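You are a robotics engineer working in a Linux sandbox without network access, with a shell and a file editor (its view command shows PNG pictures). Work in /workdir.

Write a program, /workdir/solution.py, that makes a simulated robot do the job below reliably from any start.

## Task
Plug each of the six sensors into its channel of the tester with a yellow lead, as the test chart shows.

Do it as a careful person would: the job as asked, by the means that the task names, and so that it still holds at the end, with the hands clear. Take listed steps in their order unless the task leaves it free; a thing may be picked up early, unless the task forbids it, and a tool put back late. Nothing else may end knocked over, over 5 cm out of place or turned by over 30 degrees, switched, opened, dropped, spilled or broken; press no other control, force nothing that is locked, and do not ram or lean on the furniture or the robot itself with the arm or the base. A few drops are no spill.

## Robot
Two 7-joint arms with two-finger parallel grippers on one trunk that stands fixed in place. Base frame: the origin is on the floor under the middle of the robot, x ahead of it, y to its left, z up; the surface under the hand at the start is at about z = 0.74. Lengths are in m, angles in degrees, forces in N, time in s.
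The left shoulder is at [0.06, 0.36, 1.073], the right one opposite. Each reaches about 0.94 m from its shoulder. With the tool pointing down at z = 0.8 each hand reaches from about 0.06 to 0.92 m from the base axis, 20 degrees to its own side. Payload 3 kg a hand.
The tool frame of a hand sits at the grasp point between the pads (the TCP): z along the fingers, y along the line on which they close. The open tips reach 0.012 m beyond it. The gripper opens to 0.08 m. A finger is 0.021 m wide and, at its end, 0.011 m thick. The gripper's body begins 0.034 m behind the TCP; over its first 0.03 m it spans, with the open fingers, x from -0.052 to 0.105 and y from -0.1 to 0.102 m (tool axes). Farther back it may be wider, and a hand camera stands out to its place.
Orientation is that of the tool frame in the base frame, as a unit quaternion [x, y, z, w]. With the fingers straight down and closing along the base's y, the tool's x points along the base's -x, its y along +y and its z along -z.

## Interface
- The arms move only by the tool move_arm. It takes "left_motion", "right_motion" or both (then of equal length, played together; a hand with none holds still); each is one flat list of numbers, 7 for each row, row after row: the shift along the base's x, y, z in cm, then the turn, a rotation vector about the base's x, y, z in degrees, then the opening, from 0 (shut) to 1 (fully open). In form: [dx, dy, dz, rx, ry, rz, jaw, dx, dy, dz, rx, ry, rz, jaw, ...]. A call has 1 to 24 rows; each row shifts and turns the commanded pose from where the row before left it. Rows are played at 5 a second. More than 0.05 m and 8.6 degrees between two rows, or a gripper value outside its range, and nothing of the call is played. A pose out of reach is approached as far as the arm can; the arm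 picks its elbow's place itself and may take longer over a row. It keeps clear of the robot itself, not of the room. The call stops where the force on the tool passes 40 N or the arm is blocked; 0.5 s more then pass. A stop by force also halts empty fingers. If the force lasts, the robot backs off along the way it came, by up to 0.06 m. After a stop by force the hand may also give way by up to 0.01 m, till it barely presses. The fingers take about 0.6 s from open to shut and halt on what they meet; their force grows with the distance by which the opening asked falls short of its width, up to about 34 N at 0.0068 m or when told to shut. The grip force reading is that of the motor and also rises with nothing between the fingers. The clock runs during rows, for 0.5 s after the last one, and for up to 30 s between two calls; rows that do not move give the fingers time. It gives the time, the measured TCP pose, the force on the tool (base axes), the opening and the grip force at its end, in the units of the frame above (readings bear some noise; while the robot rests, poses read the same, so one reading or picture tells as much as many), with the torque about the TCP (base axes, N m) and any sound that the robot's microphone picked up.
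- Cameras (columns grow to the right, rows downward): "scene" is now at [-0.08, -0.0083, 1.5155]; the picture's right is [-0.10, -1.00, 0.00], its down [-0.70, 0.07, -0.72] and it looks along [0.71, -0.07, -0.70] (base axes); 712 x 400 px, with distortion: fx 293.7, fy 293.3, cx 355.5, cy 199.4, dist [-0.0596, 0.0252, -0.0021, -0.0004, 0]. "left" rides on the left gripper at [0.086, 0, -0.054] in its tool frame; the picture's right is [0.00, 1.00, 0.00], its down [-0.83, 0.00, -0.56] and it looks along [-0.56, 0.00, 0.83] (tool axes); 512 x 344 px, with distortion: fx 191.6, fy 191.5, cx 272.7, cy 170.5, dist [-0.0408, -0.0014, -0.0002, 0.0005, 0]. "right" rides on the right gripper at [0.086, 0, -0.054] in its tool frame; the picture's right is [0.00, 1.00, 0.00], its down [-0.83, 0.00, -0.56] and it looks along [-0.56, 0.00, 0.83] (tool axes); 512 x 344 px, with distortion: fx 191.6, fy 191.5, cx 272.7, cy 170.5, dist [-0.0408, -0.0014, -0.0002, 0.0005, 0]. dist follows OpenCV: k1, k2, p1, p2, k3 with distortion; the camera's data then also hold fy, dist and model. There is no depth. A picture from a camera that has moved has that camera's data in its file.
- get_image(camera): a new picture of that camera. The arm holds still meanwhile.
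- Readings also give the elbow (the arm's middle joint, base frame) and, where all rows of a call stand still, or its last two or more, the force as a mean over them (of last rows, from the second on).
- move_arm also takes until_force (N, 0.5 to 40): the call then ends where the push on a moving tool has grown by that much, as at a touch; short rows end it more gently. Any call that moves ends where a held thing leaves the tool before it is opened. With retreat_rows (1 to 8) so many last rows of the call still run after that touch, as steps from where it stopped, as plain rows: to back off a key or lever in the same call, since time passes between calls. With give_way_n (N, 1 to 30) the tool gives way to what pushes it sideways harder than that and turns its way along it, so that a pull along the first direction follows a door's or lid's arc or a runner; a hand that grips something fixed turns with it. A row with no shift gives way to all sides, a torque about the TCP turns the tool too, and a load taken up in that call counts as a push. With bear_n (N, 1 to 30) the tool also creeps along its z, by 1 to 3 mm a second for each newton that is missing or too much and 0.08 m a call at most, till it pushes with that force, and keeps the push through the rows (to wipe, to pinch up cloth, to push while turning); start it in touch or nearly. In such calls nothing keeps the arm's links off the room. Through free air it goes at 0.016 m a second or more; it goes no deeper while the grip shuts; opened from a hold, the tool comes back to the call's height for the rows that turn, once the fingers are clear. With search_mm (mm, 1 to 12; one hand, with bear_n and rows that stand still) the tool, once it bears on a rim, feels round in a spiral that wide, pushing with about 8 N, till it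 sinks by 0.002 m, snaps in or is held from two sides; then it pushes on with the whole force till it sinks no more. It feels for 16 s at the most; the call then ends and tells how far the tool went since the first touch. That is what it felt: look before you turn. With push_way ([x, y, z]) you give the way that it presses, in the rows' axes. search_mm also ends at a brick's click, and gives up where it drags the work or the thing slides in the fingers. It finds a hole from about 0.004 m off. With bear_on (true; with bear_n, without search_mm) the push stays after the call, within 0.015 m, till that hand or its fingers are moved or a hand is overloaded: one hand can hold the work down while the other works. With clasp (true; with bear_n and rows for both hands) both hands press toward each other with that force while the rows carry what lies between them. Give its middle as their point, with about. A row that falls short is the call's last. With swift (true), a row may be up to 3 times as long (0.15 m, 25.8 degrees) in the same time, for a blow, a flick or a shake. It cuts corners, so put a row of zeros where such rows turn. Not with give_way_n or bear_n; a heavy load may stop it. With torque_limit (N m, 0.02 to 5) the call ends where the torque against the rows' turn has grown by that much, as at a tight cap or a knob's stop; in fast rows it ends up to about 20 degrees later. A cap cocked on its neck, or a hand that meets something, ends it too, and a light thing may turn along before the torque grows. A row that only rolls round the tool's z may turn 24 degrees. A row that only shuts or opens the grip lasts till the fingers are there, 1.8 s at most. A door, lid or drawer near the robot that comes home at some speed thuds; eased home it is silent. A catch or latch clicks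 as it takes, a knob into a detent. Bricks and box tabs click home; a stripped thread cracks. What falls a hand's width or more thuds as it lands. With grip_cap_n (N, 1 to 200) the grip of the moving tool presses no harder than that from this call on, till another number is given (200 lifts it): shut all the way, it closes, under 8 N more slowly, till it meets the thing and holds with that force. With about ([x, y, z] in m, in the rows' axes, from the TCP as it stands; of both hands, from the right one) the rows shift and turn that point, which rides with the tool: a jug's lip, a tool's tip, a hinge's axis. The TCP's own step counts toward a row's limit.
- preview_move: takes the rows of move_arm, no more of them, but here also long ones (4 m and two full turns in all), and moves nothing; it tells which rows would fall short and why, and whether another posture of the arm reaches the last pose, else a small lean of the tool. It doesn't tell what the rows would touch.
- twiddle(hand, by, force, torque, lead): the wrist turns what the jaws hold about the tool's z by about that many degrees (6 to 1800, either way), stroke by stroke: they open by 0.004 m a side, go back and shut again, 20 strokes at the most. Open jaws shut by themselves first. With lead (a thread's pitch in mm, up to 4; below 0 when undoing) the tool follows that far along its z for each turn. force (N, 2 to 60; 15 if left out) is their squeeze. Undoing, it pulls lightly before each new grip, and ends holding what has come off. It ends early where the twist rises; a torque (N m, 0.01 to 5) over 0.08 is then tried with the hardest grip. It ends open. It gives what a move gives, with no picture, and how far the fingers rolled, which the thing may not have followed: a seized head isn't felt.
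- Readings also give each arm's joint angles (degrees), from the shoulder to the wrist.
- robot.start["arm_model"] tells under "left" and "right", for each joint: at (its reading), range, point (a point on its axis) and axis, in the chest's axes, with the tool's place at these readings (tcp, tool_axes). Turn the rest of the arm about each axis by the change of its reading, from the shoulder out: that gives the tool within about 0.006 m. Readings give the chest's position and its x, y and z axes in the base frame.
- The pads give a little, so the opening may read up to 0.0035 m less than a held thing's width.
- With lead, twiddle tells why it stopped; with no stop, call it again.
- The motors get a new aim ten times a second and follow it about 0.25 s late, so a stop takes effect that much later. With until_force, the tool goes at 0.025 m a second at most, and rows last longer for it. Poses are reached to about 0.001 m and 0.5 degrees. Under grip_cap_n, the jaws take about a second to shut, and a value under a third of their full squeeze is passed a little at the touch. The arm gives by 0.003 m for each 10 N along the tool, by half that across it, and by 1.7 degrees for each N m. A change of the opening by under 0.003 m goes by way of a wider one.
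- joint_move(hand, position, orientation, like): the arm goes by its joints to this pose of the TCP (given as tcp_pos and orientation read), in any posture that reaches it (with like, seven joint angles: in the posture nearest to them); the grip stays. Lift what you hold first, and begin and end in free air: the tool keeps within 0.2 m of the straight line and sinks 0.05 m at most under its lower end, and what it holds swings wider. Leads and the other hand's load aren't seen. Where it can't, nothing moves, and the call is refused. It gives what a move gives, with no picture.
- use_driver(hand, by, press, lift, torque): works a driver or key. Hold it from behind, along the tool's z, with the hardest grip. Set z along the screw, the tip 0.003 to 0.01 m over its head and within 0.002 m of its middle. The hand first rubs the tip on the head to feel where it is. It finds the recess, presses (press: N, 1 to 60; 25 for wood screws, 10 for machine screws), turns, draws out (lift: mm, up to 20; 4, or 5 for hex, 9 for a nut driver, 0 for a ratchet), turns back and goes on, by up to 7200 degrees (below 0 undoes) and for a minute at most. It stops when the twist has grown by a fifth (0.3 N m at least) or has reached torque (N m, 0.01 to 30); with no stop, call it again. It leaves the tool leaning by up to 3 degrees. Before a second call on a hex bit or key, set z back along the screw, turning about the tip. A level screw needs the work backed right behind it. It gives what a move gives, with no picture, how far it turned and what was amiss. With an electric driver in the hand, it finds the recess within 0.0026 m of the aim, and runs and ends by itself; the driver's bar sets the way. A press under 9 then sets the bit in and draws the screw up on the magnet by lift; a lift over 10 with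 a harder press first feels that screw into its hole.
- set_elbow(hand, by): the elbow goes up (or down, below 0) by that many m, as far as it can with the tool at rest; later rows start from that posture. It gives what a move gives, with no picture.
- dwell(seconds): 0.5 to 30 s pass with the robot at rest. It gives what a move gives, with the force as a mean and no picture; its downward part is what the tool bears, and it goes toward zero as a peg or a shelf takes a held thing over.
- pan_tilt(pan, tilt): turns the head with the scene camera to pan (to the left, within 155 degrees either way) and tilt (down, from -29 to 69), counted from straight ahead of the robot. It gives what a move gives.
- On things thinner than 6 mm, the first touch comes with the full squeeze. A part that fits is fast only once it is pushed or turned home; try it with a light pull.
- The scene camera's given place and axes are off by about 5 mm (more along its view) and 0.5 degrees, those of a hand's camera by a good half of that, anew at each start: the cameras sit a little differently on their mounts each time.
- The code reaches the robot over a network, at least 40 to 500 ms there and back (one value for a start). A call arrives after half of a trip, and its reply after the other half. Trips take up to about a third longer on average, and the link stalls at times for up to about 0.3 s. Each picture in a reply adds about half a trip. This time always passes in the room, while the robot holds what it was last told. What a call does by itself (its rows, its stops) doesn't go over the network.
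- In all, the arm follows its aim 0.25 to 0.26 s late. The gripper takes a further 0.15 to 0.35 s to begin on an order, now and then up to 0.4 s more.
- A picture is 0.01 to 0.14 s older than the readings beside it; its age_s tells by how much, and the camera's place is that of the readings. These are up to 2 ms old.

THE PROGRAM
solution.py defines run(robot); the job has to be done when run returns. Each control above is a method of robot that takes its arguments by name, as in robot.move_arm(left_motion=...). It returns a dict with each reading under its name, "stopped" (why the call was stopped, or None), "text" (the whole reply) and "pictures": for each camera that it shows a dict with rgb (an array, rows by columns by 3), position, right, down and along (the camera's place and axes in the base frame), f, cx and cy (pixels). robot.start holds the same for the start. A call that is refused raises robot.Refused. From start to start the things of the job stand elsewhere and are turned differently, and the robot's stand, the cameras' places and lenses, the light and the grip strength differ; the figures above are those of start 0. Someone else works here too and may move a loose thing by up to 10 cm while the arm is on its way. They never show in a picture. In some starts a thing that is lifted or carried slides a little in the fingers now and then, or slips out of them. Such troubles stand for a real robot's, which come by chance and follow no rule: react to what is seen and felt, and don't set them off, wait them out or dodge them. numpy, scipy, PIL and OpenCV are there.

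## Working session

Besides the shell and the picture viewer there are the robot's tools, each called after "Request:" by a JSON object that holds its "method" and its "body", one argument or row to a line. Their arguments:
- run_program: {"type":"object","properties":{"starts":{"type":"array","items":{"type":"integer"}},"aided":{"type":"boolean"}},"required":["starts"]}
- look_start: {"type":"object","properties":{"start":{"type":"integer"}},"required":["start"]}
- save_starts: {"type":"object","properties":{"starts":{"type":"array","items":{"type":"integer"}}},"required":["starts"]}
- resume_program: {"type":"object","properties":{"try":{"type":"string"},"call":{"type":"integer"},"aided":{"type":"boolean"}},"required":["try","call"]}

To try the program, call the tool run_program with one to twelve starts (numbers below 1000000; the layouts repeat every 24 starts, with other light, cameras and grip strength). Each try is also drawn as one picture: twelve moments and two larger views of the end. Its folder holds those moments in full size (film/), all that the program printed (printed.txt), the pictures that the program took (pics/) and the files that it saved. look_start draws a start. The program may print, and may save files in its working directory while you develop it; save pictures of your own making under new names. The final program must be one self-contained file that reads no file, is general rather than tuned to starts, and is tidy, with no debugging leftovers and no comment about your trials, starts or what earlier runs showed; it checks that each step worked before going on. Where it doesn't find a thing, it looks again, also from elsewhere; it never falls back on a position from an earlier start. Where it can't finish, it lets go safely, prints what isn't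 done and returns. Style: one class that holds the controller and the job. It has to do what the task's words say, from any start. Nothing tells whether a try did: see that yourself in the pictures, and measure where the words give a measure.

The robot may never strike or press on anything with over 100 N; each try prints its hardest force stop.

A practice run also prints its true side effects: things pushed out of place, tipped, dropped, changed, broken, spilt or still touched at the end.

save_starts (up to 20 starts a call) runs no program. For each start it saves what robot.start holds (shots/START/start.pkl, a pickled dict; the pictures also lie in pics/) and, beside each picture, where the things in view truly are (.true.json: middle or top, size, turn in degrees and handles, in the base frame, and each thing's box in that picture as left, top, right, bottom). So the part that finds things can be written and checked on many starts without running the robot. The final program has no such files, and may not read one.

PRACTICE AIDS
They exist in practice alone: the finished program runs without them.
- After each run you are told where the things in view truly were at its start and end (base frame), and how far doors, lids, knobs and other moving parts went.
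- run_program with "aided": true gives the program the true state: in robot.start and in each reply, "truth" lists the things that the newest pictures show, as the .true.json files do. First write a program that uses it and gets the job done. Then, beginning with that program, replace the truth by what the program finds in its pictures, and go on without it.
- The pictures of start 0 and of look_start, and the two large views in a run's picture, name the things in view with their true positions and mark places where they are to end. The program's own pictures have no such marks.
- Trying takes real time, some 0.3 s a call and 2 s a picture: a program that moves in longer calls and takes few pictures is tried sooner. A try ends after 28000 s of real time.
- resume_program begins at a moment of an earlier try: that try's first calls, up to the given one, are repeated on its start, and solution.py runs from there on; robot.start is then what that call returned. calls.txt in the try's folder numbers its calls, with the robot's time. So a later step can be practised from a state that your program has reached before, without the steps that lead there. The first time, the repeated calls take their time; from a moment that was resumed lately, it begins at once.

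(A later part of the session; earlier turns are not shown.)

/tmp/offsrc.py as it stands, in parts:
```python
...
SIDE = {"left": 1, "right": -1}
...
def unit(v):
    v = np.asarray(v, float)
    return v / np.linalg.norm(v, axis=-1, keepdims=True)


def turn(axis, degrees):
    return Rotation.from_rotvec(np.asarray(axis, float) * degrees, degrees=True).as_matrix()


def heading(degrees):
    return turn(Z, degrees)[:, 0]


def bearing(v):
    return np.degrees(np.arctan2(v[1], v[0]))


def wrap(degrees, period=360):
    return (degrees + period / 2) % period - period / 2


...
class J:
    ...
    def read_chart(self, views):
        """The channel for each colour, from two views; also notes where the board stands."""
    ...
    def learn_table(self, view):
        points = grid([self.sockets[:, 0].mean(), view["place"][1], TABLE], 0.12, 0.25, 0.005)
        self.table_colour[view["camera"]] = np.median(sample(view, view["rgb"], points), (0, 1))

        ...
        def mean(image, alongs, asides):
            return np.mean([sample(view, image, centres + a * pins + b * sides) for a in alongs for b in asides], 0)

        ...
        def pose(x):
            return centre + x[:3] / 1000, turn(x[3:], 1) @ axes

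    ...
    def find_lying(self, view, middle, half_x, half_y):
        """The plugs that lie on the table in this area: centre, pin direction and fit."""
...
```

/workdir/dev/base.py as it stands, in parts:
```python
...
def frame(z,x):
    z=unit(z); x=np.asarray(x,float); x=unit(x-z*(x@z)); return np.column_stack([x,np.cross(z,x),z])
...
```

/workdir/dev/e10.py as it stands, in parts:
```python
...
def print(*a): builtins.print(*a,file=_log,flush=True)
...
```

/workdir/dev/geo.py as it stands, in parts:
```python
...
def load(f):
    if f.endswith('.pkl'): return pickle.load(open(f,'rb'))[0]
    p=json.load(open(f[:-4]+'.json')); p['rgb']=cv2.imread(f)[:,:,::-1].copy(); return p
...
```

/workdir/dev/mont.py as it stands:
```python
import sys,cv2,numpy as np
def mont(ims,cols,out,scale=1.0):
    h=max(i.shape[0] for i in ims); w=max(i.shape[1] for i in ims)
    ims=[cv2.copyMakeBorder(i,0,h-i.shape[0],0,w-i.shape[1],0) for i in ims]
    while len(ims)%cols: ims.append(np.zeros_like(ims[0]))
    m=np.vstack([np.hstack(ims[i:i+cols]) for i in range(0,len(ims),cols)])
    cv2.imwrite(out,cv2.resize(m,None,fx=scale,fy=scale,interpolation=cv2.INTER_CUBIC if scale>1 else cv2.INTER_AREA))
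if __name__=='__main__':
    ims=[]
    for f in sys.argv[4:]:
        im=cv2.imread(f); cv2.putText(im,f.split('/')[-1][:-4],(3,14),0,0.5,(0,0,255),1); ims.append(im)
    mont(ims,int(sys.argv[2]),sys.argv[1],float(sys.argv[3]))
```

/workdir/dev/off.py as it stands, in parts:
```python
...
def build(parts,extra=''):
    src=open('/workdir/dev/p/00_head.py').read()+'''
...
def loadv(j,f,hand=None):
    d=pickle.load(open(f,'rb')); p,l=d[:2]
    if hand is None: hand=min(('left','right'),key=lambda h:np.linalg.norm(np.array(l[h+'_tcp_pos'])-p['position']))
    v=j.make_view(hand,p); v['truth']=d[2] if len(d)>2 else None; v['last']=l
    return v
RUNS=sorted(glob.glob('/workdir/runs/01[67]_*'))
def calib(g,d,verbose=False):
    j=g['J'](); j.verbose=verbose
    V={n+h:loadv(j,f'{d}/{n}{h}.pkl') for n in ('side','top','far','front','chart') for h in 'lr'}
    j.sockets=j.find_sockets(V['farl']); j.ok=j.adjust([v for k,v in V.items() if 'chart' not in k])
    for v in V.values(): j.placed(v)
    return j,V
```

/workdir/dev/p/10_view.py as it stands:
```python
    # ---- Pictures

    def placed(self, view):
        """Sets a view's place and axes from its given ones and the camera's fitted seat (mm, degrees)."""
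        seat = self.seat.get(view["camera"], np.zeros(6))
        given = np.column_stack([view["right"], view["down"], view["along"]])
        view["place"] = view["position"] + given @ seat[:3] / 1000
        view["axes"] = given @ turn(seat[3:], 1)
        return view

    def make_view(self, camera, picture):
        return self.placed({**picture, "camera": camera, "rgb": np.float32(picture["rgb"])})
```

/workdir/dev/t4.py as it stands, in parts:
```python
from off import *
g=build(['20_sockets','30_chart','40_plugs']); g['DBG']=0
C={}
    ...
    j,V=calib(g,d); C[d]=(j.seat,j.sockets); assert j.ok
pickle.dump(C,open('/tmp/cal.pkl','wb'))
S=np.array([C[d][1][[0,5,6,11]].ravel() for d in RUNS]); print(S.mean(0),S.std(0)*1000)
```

```bash
cd /workdir/dev; cat > p/50_room.py <<'E'
    # ---- Room

    def obstacles(self):
        """Boxes (middle, axes, half sizes) around the tester, the sensors, the seated plugs and the chart."""
        along = unit(self.sockets[5] - self.sockets[0])
        axes = np.column_stack([np.cross(Z, along), -along, Z])
        boxes = [(self.sockets[:6].mean(0) + axes @ (0.022, 0, -0.031), axes, (0.051, 0.148, 0.031)),
                 (self.sockets[6:].mean(0) - 0.031 * Z, axes, (0.013, 0.133, 0.031)),
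                 (self.sockets[6:].mean(0) - 0.054 * Z, axes, (0.024, 0.152, 0.008)), self.board]
        return boxes + [(self.sockets[k] + 0.025 * Z, axes, (0.008, 0.008, 0.025)) for k in self.seated]

    def clearance(self, points):
        gaps = [np.linalg.norm(np.maximum(np.abs((points - middle) @ axes) - half, 0), axis=-1) for middle, axes, half in self.obstacles()]
        return np.min(gaps, 0)

    @staticmethod
    def hand_points(opening):
        """Points on the fingers and on the rest of a hand, in its tool frame."""
        fingers = [(x, s * (opening / 2 + y), z) for x in (-0.0105, 0.0105) for s in (-1, 1)
                   for y, z in ((0, 0.012), (0.009, 0.012), (0.014, -0.008), (0.026, -0.03))]
        body = [(x, y, z) for x in (-0.032, 0, 0.032) for y in np.linspace(-0.1, 0.1, 15) for z in (-0.034, -0.065, -0.1)]
        body += [(x, y, z) for x, z, half in ((-0.052, -0.045, 0.04), (0.098, -0.048, 0.015), (0.105, -0.07, 0.015)) for y in (-half, 0, half)]
        body += [(*(0.055 * heading(a)[:2]), z) for a in range(0, 360, 30) for z in (-0.12, -0.17, -0.22)]
        return np.array(fingers), np.array(body)

    @staticmethod
    def stretch(hand, point, axes):
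        """How far the wrist is from the shoulder with the tool at this pose."""
        arm = point - 0.207 * axes[:, 2] - (0.06, 0.36 * SIDE[hand], 1.073)
        along = arm @ axes[:, 2]
        return np.hypot(along, np.linalg.norm(arm - along * axes[:, 2]) - 0.088)

E
cat > t6.py <<'E'
from off import *
g=build(['20_sockets','30_chart','40_plugs','50_room']); g['DBG']=0
globals().update({k:g[k] for k in('turn','heading','bearing','X','Y','Z','wrap')})
def ori(yaw,tilt): return turn(Z,yaw)@np.diag([1.,-1,-1])@turn(Y,tilt)
C=pickle.load(open('/tmp/cal.pkl','rb')); LAY={}
for d in RUNS:
    j=g['J'](); j.seat,j.sockets=C[d]; j.table_colour={}; j.seated=[]
    V={n+h:loadv(j,f'{d}/{n}{h}.pkl') for n in ('top','far','chart') for h in 'lr'}
    if not j.read_chart([V['chartl'],V['chartr']]): j.board=LAY[RUNS[3]][0]
    for h in 'lr': j.learn_table(V['far'+h])
    PP={}
    for hand in ('left','right'):
        s=g['SIDE'][hand]
        PP[hand]=P=sorted(j.find_lying(V['top'+hand[0]],[0.74,-0.03+s*0.33],0.25,0.2),key=lambda p:p['centre'][0]); out=[]
        for p in P:
            best=None
            for roll in (0,8,15,25,35):
              for dev in (0,-10,10,-20,20):
                for tilt in (-31,-22):
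                  for sg in (1,-1):
                    R=turn(p['pin'],sg*roll)@ori(bearing(-p['pin'])+dev,tilt); G=p['centre']+0.0105*Z-0.008*p['pin']
                    f,b=j.hand_points(0.03)
                    if best is None and j.stretch(hand,G,R)<0.712 and j.clearance(G+f@R.T).min()>0.004 and j.clearance(G+b@R.T).min()>0.006 and (G+b@R.T)[:,2].min()>0.748: best=(roll,dev,tilt)
            out.append('%.2f,%.2f,%d%s'%(p['centre'][0],s*p['centre'][1],wrap(s*bearing(-p['pin'])-90),'' if best==(0,0,-31) else str(best).replace(' ','')))
        print(d[-4:],hand[0],' | '.join(out))
    LAY[d]=(j.board,PP)
pickle.dump(LAY,open('/tmp/lay.pkl','wb'))
E
python3 t6.py
```

```text
1008 l 0.58,0.20,-16(0,0,-22) | 0.63,0.19,-15(0,0,-22) | 0.71,0.21,13(0,0,-22) | 0.75,0.22,19(0,0,-22) | 0.81,0.21,0(0,10,-22) | 0.86,0.21,0None
1008 r 0.57,0.21,22(0,0,-22) | 0.62,0.22,21(0,0,-22) | 0.72,0.23,5(0,0,-22) | 0.77,0.24,5(0,0,-22) | 0.83,0.24,18(0,0,-22) | 0.88,0.26,16(0,-10,-22)
1009 l 0.67,0.18,0(0,0,-22) | 0.68,0.28,-8(0,0,-22) | 0.72,0.18,-1(0,0,-22) | 0.72,0.27,-10(0,0,-22) | 0.80,0.24,-8(0,0,-22) | 0.85,0.23,-9(0,10,-22)
1009 r 0.58,0.25,28(0,0,-22) | 0.62,0.27,27(0,0,-22) | 0.67,0.25,6(0,0,-22) | 0.72,0.25,7(0,0,-22) | 0.82,0.27,5(0,0,-22) | 0.86,0.28,4(0,-10,-22)
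1010 l 0.57,0.16,13(0,0,-22) | 0.61,0.17,11(0,0,-22) | 0.70,0.24,-18(0,0,-22) | 0.74,0.22,-19(0,0,-22) | 0.81,0.20,25(0,0,-22) | 0.86,0.23,27(0,10,-22)
1010 r 0.60,0.29,-10(0,0,-22) | 0.64,0.28,-12(0,0,-22) | 0.70,0.24,-5(0,0,-22) | 0.75,0.25,-3(0,0,-22) | 0.82,0.26,16(0,0,-22) | 0.86,0.28,20(0,0,-22)
1011 l 0.62,0.20,-8(0,0,-22) | 0.67,0.21,-13(0,0,-22) | 0.70,0.21,3(0,0,-22) | 0.75,0.21,5(0,0,-22) | 0.83,0.22,-1(0,0,-22) | 0.88,0.22,-2(8,10,-22)
1011 r 0.67,0.25,14(0,0,-22) | 0.72,0.26,14(0,0,-22) | 0.73,0.33,-11(0,0,-22) | 0.78,0.33,-15(0,0,-22) | 0.82,0.24,16(0,0,-22) | 0.87,0.25,15(0,0,-22)
1012 l 0.60,0.20,6(0,0,-22) | 0.64,0.20,5(0,0,-22) | 0.70,0.22,1(0,0,-22) | 0.75,0.22,1(0,0,-22) | 0.86,0.19,23(0,0,-22) | 0.91,0.21,22(8,20,-22)
1012 r 0.58,0.24,-2(0,0,-22) | 0.63,0.23,-4(0,0,-22) | 0.70,0.24,-14(0,0,-22) | 0.74,0.22,-14(0,0,-22) | 0.82,0.27,-22(0,0,-22) | 0.86,0.25,-23(8,-20,-22)
1013 l 0.60,0.17,2(0,0,-22) | 0.65,0.17,0(0,0,-22) | 0.69,0.18,-6(0,0,-22) | 0.74,0.17,-5(0,0,-22) | 0.82,0.20,25(0,0,-22) | 0.86,0.22,29(0,0,-22)
1013 r 0.60,0.26,9(0,0,-22) | 0.65,0.27,9(0,0,-22) | 0.70,0.25,-30(0,0,-22) | 0.75,0.23,-30(0,-10,-22) | 0.85,0.25,-9(0,-20,-22) | 0.89,0.24,-9None
1014 l 0.59,0.23,6(0,0,-22) | 0.64,0.23,5(0,0,-22) | 0.68,0.22,-23(0,0,-22) | 0.72,0.20,-30(0,0,-22) | 0.77,0.20,-1(0,0,-22) | 0.81,0.21,-5(8,20,-22)
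1014 r 0.61,0.29,31(0,0,-22) | 0.65,0.31,32(0,0,-22) | 0.70,0.22,20(0,0,-22) | 0.75,0.24,18(0,0,-22) | 0.85,0.27,17(0,0,-22) | 0.89,0.29,16(0,-20,-22)
1015 l 0.62,0.21,9(0,0,-22) | 0.66,0.22,6(0,0,-22) | 0.68,0.13,32None | 0.72,0.16,33(0,-10,-22) | 0.77,0.20,1(0,0,-22) | 0.82,0.20,0(0,0,-22)
1015 r 0.62,0.30,0(0,0,-22) | 0.67,0.30,-1(0,0,-22) | 0.70,0.23,-1(0,0,-22) | 0.75,0.23,-2(0,0,-22) | 0.80,0.24,-26(0,0,-22) | 0.84,0.22,-27(8,-10,-22)
1016 l 0.59,0.22,23(0,0,-22) | 0.63,0.23,22(0,0,-22) | 0.71,0.19,-23(0,0,-22) | 0.75,0.17,-25(0,10,-22) | 0.83,0.22,-2(0,0,-22) | 0.88,0.22,-2(8,20,-22)
1016 r 0.58,0.25,1(0,0,-22) | 0.63,0.25,1(0,0,-22) | 0.68,0.25,-26(0,0,-22) | 0.72,0.22,-19(0,-10,-22) | 0.83,0.26,7(0,0,-22) | 0.88,0.27,9(0,-20,-22)
1017 l 0.58,0.19,-23(0,0,-22) | 0.63,0.17,-22(0,0,-22) | 0.72,0.18,3(0,0,-22) | 0.77,0.18,3(0,0,-22) | 0.87,0.21,-7(8,10,-22) | 0.91,0.20,-8None
1017 r 0.60,0.26,-26(0,0,-22) | 0.64,0.24,-26(0,0,-22) | 0.70,0.24,-1(0,0,-22) | 0.75,0.24,4(0,0,-22) | 0.82,0.27,7(0,0,-22) | 0.87,0.28,6(0,-10,-22)
1018 l 0.59,0.18,7(0,0,-22) | 0.64,0.18,6(0,0,-22) | 0.71,0.21,24(0,0,-22) | 0.75,0.23,24(0,0,-22) | 0.82,0.18,31(0,0,-22) | 0.87,0.21,30(0,0,-22)
1018 r 0.59,0.22,6(0,0,-22) | 0.64,0.22,6(0,0,-22) | 0.70,0.26,1(0,0,-22) | 0.74,0.27,4(0,0,-22) | 0.78,0.25,24(0,0,-22) | 0.83,0.26,22(0,0,-22)
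1019 l 0.59,0.20,14(0,0,-22) | 0.64,0.21,14(0,0,-22) | 0.71,0.22,8(0,0,-22) | 0.75,0.22,9(0,0,-22) | 0.80,0.18,18(0,0,-22) | 0.85,0.20,21(0,20,-22)
1019 r 0.59,0.26,-5(0,0,-22) | 0.64,0.25,-5(0,0,-22) | 0.69,0.19,29None | 0.73,0.21,29(0,10,-22) | 0.81,0.26,22(0,0,-22) | 0.86,0.28,21(0,0,-22)
1020 l 0.58,0.22,-32(0,0,-22) | 0.62,0.20,-29(0,0,-22) | 0.70,0.21,-4(0,0,-22) | 0.74,0.21,0(0,0,-22) | 0.80,0.16,17(0,0,-22) | 0.85,0.18,18(8,0,-22)
1020 r 0.58,0.27,-20(0,0,-22) | 0.62,0.25,-21(0,0,-22) | 0.71,0.25,11(0,0,-22) | 0.76,0.26,11(0,0,-22) | 0.79,0.25,3(0,0,-22) | 0.84,0.25,3(0,0,-22)
1021 l 0.59,0.18,11(0,0,-22) | 0.64,0.18,10(0,0,-22) | 0.70,0.20,26(0,0,-22) | 0.75,0.23,26(0,0,-22) | 0.80,0.18,20(0,0,-22) | 0.84,0.19,20(0,0,-22)
1021 r 0.60,0.23,21(0,0,-22) | 0.65,0.24,21(0,0,-22) | 0.72,0.26,-4(0,0,-22) | 0.77,0.26,-4(0,0,-22) | 0.84,0.23,-16(0,-10,-22) | 0.88,0.21,-17None
1022 l 0.57,0.21,14(0,0,-22) | 0.62,0.22,13(0,0,-22) | 0.68,0.21,1(0,0,-22) | 0.72,0.21,0(0,0,-22) | 0.88,0.20,20(0,10,-22) | 0.92,0.21,20None
1022 r 0.59,0.29,5(0,0,-22) | 0.62,0.23,-6(0,0,-22) | 0.64,0.29,6(0,0,-22) | 0.67,0.22,-3(0,0,-22) | 0.77,0.28,-5(0,0,-22) | 0.82,0.28,-6(0,0,-22)
1023 l 0.60,0.18,1(0,0,-22) | 0.65,0.18,1(0,0,-22) | 0.69,0.23,-9(0,0,-22) | 0.74,0.23,-6(0,0,-22) | 0.80,0.23,-2(0,0,-22) | 0.84,0.23,9(0,0,-22)
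1023 r 0.61,0.24,4(0,0,-22) | 0.66,0.24,5(0,0,-22) | 0.72,0.28,-2(0,0,-22) | 0.76,0.28,-3(0,0,-22) | 0.83,0.28,-17(0,-10,-22) | 0.87,0.26,-18(8,-20,-22)
1024 l 0.61,0.18,10(0,0,-22) | 0.66,0.19,10(0,0,-22) | 0.72,0.19,-4(0,0,-22) | 0.77,0.19,-4(0,0,-22) | 0.80,0.22,-12(8,0,-22) | 0.85,0.21,-11None
1024 r 0.62,0.24,-2(0,0,-22) | 0.67,0.24,-3(0,0,-22) | 0.71,0.24,-2(0,0,-22) | 0.76,0.23,-2(0,0,-22) | 0.84,0.29,-16(0,-10,-22) | 0.88,0.28,-16None
1025 l 0.62,0.24,-4(0,0,-22) | 0.67,0.24,-4(0,0,-22) | 0.72,0.23,-15(0,0,-22) | 0.76,0.22,-15(0,0,-22) | 0.82,0.21,-11(0,0,-22) | 0.86,0.20,-11(8,10,-22)
1025 r 0.61,0.28,4(0,0,-22) | 0.65,0.28,3(0,0,-22) | 0.71,0.28,-13(0,0,-22) | 0.76,0.27,-12(0,0,-22) | 0.80,0.23,17(0,0,-22) | 0.85,0.24,16(0,0,-22)
1026 l 0.61,0.20,15(0,0,-22) | 0.66,0.21,15(0,0,-22) | 0.71,0.15,8(0,0,-22) | 0.76,0.16,8(0,0,-22) | 0.77,0.23,8(0,0,-22) | 0.82,0.23,7(0,0,-22)
1026 r 0.58,0.26,-4(0,0,-22) | 0.63,0.26,0(0,0,-22) | 0.67,0.24,14(0,0,-22) | 0.72,0.25,14(0,0,-22) | 0.81,0.25,14(0,0,-22) | 0.86,0.26,14(0,0,-22)
1027 l 0.59,0.22,-3(0,0,-22) | 0.64,0.21,-3(0,0,-22) | 0.70,0.21,-4(0,0,-22) | 0.75,0.21,-4(0,0,-22) | 0.82,0.20,10(0,0,-22) | 0.86,0.21,10None
1027 r 0.61,0.24,12(0,0,-22) | 0.66,0.25,13(0,0,-22) | 0.71,0.23,14(0,0,-22) | 0.76,0.24,13(0,0,-22) | 0.83,0.27,-6(0,0,-22) | 0.88,0.27,-7(8,-20,-22)
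1028 l 0.59,0.21,-17(0,0,-22) | 0.64,0.20,-16(0,0,-22) | 0.72,0.15,5(0,0,-22) | 0.77,0.16,5(0,0,-22) | 0.84,0.21,6(0,0,-22) | 0.88,0.21,6(8,10,-22)
1028 r 0.57,0.23,10(0,0,-22) | 0.62,0.24,9(0,0,-22) | 0.71,0.28,-9(0,0,-22) | 0.76,0.28,-9(0,0,-22) | 0.81,0.24,5(0,0,-22) | 0.85,0.25,7(0,0,-22)
1029 l 0.59,0.18,-11(0,0,-22) | 0.64,0.17,-11(0,0,-22) | 0.72,0.21,-13(0,0,-22) | 0.77,0.19,-14(0,0,-22) | 0.87,0.17,18(8,0,-22) | 0.92,0.19,18None
1029 r 0.52,0.28,-125(0,0,-22) | 0.59,0.20,37(0,0,-22) | 0.63,0.23,36(0,0,-22) | 0.68,0.25,-18(0,0,-22) | 0.73,0.24,-18(0,0,-22) | 0.77,0.26,31(0,0,-22) | 0.83,0.27,29(0,0,-22)
1030 l 0.58,0.21,31(0,0,-22) | 0.62,0.23,30(0,0,-22) | 0.68,0.17,25(0,0,-22) | 0.72,0.18,24(0,0,-22) | 0.79,0.21,27(0,0,-22) | 0.83,0.23,27(0,0,-22)
1030 r 0.60,0.23,5(0,0,-22) | 0.65,0.24,8(0,0,-22) | 0.71,0.28,39(0,0,-22) | 0.75,0.29,29(0,0,-22) | 0.81,0.26,-5(0,0,-22) | 0.86,0.25,-7(0,-20,-22)
1031 l 0.63,0.25,18(0,0,-22) | 0.68,0.19,11(0,0,-22) | 0.68,0.26,21(0,0,-22) | 0.72,0.20,12(0,0,-22) | 0.80,0.22,-19(0,0,-22) | 0.84,0.20,-20(8,10,-22)
1031 r 0.61,0.29,-27(0,0,-22) | 0.65,0.27,-23(0,0,-22) | 0.72,0.30,-1(0,0,-22) | 0.77,0.30,2(0,0,-22) | 0.80,0.29,-6(0,0,-22) | 0.85,0.29,-6(0,-10,-22)
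```

```bash
cd /workdir; cat runs/01[134]*/printed.txt | grep '>>' | sed 's/[-0-9.]\+/N/g' | sort | uniq -c | sort -rn | head -20 | cut -c1-420; grep -B3 -A9 snap runs/014_start48/printed.txt | head -48 | cut -c1-230; grep -h -B2 -A3 pop runs/01*/printed.txt | head -20 | cut -c1-250
```

```text
     56   >> ['left hand out of reach, approached as far as the arm can: row N (row N: the arm is stretched; short by N m and N degrees)']
     48   >> ['right hand out of reach, approached as far as the arm can: row N (row N: the arm is stretched; short by N m and N degrees)']
     45   >> ['the right tool went since the first touch: [N, N, N]', 'heard: snap', 'stopped in row N (right hand): it sank and bears again, or is held from two sides; the commanded pose is now the measured one']
     45   >> ['the left tool went since the first touch: [N, N, N]', 'heard: snap', 'stopped in row N (left hand): it sank and bears again, or is held from two sides; the commanded pose is now the measured one']
     17   >> ['stopped in row N (right hand): the force on the tool passed its limit at N N (the readings are from after the stop); the commanded pose is now the measured one']
      9   >> ['the right tool went since the first touch: [N, N, N]']
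      7   >> ['heard: pop']
      6   >> ['the left tool went since the first touch: [N, N, N]', 'stopped in row N (left hand): it sank and bears again, or is held from two sides; the commanded pose is now the measured one']
      5   >> ['the left tool went since the first touch: [N, N, N]']
      4   >> ['the right tool went since the first touch: [N, N, N]', 'stopped in row N (right hand): it sank and bears again, or is held from two sides; the commanded pose is now the measured one']
      3   >> ['left hand out of reach, approached as far as the arm can: row N (row N: the arm is stretched; short by N m and N degrees)', 'the left tool went since the first touch: [N, N, N]']
      2   >> ['the left tool went since the first touch: [N, N, N]', 'stopped in row N (left hand): the force on the tool passed its limit at N N (the readings are from after the stop); the commanded pose is now the measured one']
      2   >> ['stopped in row N (right hand): the held thing left the tool; the commanded pose is now the measured one']
      2   >> ['stopped in row N (left hand): the force on the tool passed its limit at N N (the readings are from after the stop); the commanded pose is now the measured one']
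      2   >> ['stopped in row N (left hand): the arm was blocked (arm near the other arm); the commanded pose is now the measured one']
      2   >> ['heard: thud', 'stopped in row N (right hand): the held thing left the tool; the commanded pose is now the measured one']
      1   >> ['the right tool went since the first touch: [N, N, N]', 'stopped in row N (right hand): the force on the tool passed its limit at N N (the readings are from after the stop); the commanded pose is now the measured one']
      1   >> ['stopped in row N (left hand): the held thing left the tool; the commanded pose is now the measured one']
      1   >> ['heard: thud, thud, thud', 'stopped in row N (left hand): the held thing left the tool; the commanded pose is now the measured one']
      1   >> ['heard: thud, thud', 'stopped in row N (right hand): the force on the tool passed its limit at N N (the readings are from after the stop); the commanded pose is now the measured one']
l t 41.6 [ 0.5898 -0.1491  0.861 ] err [-0.2  0.9  0. ] rot 0.3 J [  38   44   16   99 -112   54  -44] 0.0125
l t 44.7 at [ 0.6444 -0.15    0.8326] err [-0.1  0.  -0.8] rot [-0.1 -0.  -0.1] F [-0.4, 0.5, -0.3] M [0.0, -0.02, -0.03] w 0.0125 J [  36   52   15   88 -114   51  -47]
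l t 45.6 at [ 0.6443 -0.1501  0.8315] err [-0.2 -0.1 -0.9] rot [-0.2  0.1 -0.1] F [0.4, 0.2, 0.3] M [-0.01, 0.0, 0.02] w 0.0125
  >> ['the left tool went since the first touch: [-0.0005, -0.0002, -0.0066]', 'heard: snap', 'stopped in row 3 (left hand): it sank and bears again, or is held from two sides; the commanded pose is now the measured one']
still {'bear_n': 16, 'search_mm': 5, 'push_way': [0, 0, -1]} t 49.4 [ 0.6445 -0.1501  0.8207] [0.4, 0.9, 0.3] [0.03, -0.02, -0.04]
still {'bear_n': 18, 'push_way': [0, 0, -1]} t 51.0 [ 0.6443 -0.1501  0.8206] [-6.1, 5.5, 17.9] [0.13, -0.03, 0.01]
grip 0.0226 0.0 [-0.1, 0.0, -1.3]
l t 54.0 [ 0.5838 -0.1505  0.8222] err [-0.5 -0.5 -8.4] rot 1.2 J [  40   48   14   97 -114   57  -40] 0.0226
r t 55.5 [ 0.7808 -0.0538  0.8624] err [0.8 0.2 1.4] rot 0.2 J [ 3 58 16 73 58 55 63] 0.0125
r t 57.0 at [ 0.7802 -0.0636  0.8402] err [0.2 0.5 2.1] rot [-0.   0.1 -0.2] F [0.7, 0.0, -0.3] M [-0.05, 0.04, 0.03] w 0.0125
  >> ['the right tool went since the first touch: [0.0002, -0.0001, -0.0067]', 'heard: snap', 'stopped in row 3 (right hand): it sank and bears again, or is held from two sides; the commanded pose is now the measured one']
still {'bear_n': 16, 'search_mm': 5, 'push_way': [0, 0, -1]} t 60.4 [ 0.7803 -0.064   0.827 ] [-0.3, 0.1, 1.4] [-0.02, 0.0, 0.04]
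still {'bear_n': 18, 'push_way': [0, 0, -1]} t 62.1 [ 0.7804 -0.0643  0.8269] [-7.3, -1.9, 19.0] [0.02, 0.2, 0.08]
grip 0.0226 0.2 [0.0, 0.7, -0.5]
r t 65.6 [ 0.7813 -0.1233  0.8366] err [  0.9   0.9 -10.4] rot 0.9 J [-3 58 15 74 58 60 58] 0.0221
l t 65.6 [ 0.5437 -0.1493  0.8707] err [-0.1  1.2 -1.5] rot 0.1 J [  40   39   17  106 -109   58  -42] 0.0226
r t 67.5 [ 0.7388 -0.3022  0.9524] err [-1.2 -2.2  2.4] rot 0.3 J [-17  38  11  90  54  74  55] 0.0222
l t 67.5 [ 0.5805 -0.0311  1.0016] err [ 0.5 -1.1  1.6] rot 0.3 J [  28   14   14  121 -102   38  -55] 0.0226
r t 71.7 [ 0.5496 -0.3513  1.1013] err [-0.4 -1.3  1.3] rot 0.8 J [ -7 -12   8 127   1  64  -1] 0.0222
l t 71.7 [0.5491 0.3499 1.1   ] err [-0.9 -0.1  0. ] rot 0.3 J [ 10 -10  -2 126 -22  68 -73] 0.0226
--
r t 112.0 [0.5875 0.0914 0.8624] err [-2.5  1.4  1.4] rot 0.5 J [  27   39   23  109 -118   56  -41] 0.0127
r t 115.2 at [0.6431 0.0897 0.8356] err [-0.5 -0.3  1.8] rot [-0.3  0.3  0.1] F [0.2, 0.3, 0.0] M [-0.02, 0.01, -0.02] w 0.0127 J [  27   46   20   99 -121   52  -43]
r t 116.1 at [0.6433 0.0903 0.8339] err [-0.3  0.3  1.1] rot [-0.3  0.3  0.1] F [0.0, 0.0, -0.6] M [0.01, 0.01, 0.02] w 0.0127
  >> ['the right tool went since the first touch: [-0.0002, -0.0001, -0.0067]', 'heard: snap', 'stopped in row 3 (right hand): it sank and bears again, or is held from two sides; the commanded pose is now the measured one']
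still {'bear_n': 16, 'search_mm': 5, 'push_way': [0, 0, -1]} t 119.6 [0.6441 0.0901 0.8212] [0.1, -0.6, 2.1] [0.04, 0.0, 0.02]
still {'bear_n': 18, 'push_way': [0, 0, -1]} t 121.3 [0.6439 0.0901 0.8212] [-5.1, -4.3, 18.5] [-0.08, 0.05, -0.01]
grip 0.0224 0.0 [0.0, 0.5, 0.1]
r t 124.6 [0.5846 0.0893 0.8235] err [ 0.7 -0.8 -7.6] rot 0.4 J [  30   43   20  108 -121   58  -37] 0.0224
l t 126.2 [ 0.7786 -0.0059  0.8604] err [-1.4  0.1 -0.6] rot 0.2 J [14 60  8 67 66 55 65] 0.0122
l t 127.7 at [0.7796 0.0052 0.8367] err [-0.4  0.3 -0.2] rot [0.1 0.  0.2] F [-0.1, -0.2, 1.5] M [0.07, 0.06, -0.01] w 0.0122
  >> ['the left tool went since the first touch: [0.0002, 0.0005, -0.0067]', 'heard: snap', 'stopped in row 3 (left hand): it sank and bears again, or is held from two sides; the commanded pose is now the measured one']
still {'bear_n': 16, 'search_mm': 5, 'push_way': [0, 0, -1]} t 131.2 [0.7801 0.0038 0.8255] [0.9, -0.5, -0.2] [0.03, 0.01, 0.01]
still {'bear_n': 18, 'push_way': [0, 0, -1]} t 132.9 [0.7802 0.004  0.8253] [-7.7, 3.6, 17.7] [-0.05, 0.23, -0.06]
grip 0.022 0.1 [0.1, 0.6, -0.6]
l t 136.4 [0.7791 0.0625 0.8346] err [ -1.1  -1.5 -10.9] rot 0.8 J [ 7 60  8 71 66 59 59] 0.0222
r t 136.4 [0.5434 0.0894 0.8719] err [-1.2  0.1 -1.6] rot 0.3 J [  30   34   22  116 -116   58  -38] 0.0224
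l t 138.5 [0.74   0.3021 0.9492] err [ 0.   2.1 -0.8] rot 0.2 J [-10  38   2  89  59  77  54] 0.0223
r t 138.5 [ 0.5794 -0.0312  0.9987] err [-0.6 -1.2 -1.3] rot 0.2 J [  18    9   18  128 -109   34  -50] 0.0224
l t 142.8 [0.5494 0.3509 1.0992] err [-0.6  0.9 -0.8] rot 0.3 J [  2 -11  -1 127   0  64   1] 0.0223
r t 142.8 [ 0.55   -0.348   1.1001] err [0.  2.  0.1] rot 0.3 J [  5 -10   3 126 -21  68 -73] 0.0224
--
l t 184.2 [ 0.5928 -0.0055  0.861 ] err [2.8 0.5 0. ] rot 0.5 J [  30   31   12  120 -125   50  -31] 0.0127
l t 187.4 at [ 0.6468 -0.0049  0.8337] err [1.5 1.1 0.2] rot [ 0.1 -0.  -0.4] F [0.0, 0.1, -0.3] M [0.0, 0.01, 0.03] w 0.0127 J [  28   39   10  110 -128   46  -32]
l t 188.3 at [ 0.6478 -0.0046  0.8316] err [ 2.5  1.4 -0.9] rot [ 0.2 -0.  -0.3] F [0.3, 0.7, -0.5] M [-0.03, -0.02, -0.01] w 0.0127
  >> ['the left tool went since the first touch: [-0.0016, -0.0007, -0.0082]', 'heard: snap', 'stopped in row 3 (left hand): it sank and bears again, or is held from two sides; the commanded pose is now the measured one']
still {'bear_n': 16, 'search_mm': 5, 'push_way': [0, 0, -1]} t 191.8 [ 0.646  -0.006   0.8207] [0.0, -0.2, 0.2] [0.01, -0.03, -0.03]
still {'bear_n': 18, 'push_way': [0, 0, -1]} t 193.5 [ 0.6458 -0.0061  0.8206] [-4.1, 3.7, 17.1] [0.1, -0.05, 0.01]
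l t 315.4 [0.7801 0.107  0.8359] err [-0.4 -7.9 -7.1] rot 2.0 J [-11  62  30  75  46  53  62] 0.0228
r t 315.4 [ 0.5489 -0.0527  0.8745] err [3.  0.  1.6] rot 0.2 J [   6   24   33  135 -131   56  -30] 0.0228
  >> ['heard: pop']
l t 317.4 [0.7406 0.3072 0.9493] err [ 0.6  7.2 -0.7] rot 0.4 J [-29  41  26  90  45  69  59] 0.0228
r t 317.4 [ 0.5805 -0.0296  0.9999] err [ 0.5  0.4 -0.1] rot 0.3 J [   3   10   34  128 -110   37  -52] 0.0228
l t 322.3 [0.5482 0.3515 1.099 ] err [-1.8  1.5 -1. ] rot 0.5 J [-23 -12  23 127   5  64  -3] 0.0228
--
grip 0.013 21.1 [-4.8, -1.2, 5.9]
l t 305.2 [0.748  0.2753 0.9585] err [ 2.3 -0.4  1.5] rot 0.4 J [-30  35  39  98  -3  46 -68] 0.0127
  >> ['heard: pop']
l t 308.2 [0.6598 0.2896 1.308 ] err [-0.2 -0.4 -2. ] rot 0.5 J [-17  15  30  66  -8 101  11] 0.0147
  >> ['left hand out of reach, approached as far as the arm can: row 15 (row 15: the arm is stretched; short by 0.006 m and 0.0 degrees)']
l t 312.8 [0.7049 0.2358 1.308 ] err [-5.1  0.8 -2. ] rot 0.5 J [  4  41  27  22 -20 118  14] 0.0147
--
grip 0.0126 28.6 [-0.2, -1.0, 0.4]
{'name': 'test plug', 'centre': [0.65, -0.15, 0.817], 'size': [0.014, 0.014, 0.05], 'yaw': 0.0, 'tilt': 1, 'foot_top_z': [0.792, 0.842]}
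  >> ['heard: pop, pop']
r t 346.4 [ 0.6605 -0.25    1.2702] err [0.5 0.  0.2] rot 0.7 J [-20   8  15  91  56  90  79] 0.0001
l t 346.4 [ 0.6004 -0.216   0.9628] err [0.4 4.  2.8] rot 0.0 J [  20   51   47   89 -116   69  -64] 0.0126
r t 347.6 [ 0.66   -0.2891  1.2484] err [ 0.   0.9 -1.6] rot 0.1 J [-22   9  13  93  56  91  75] 0.0001
```

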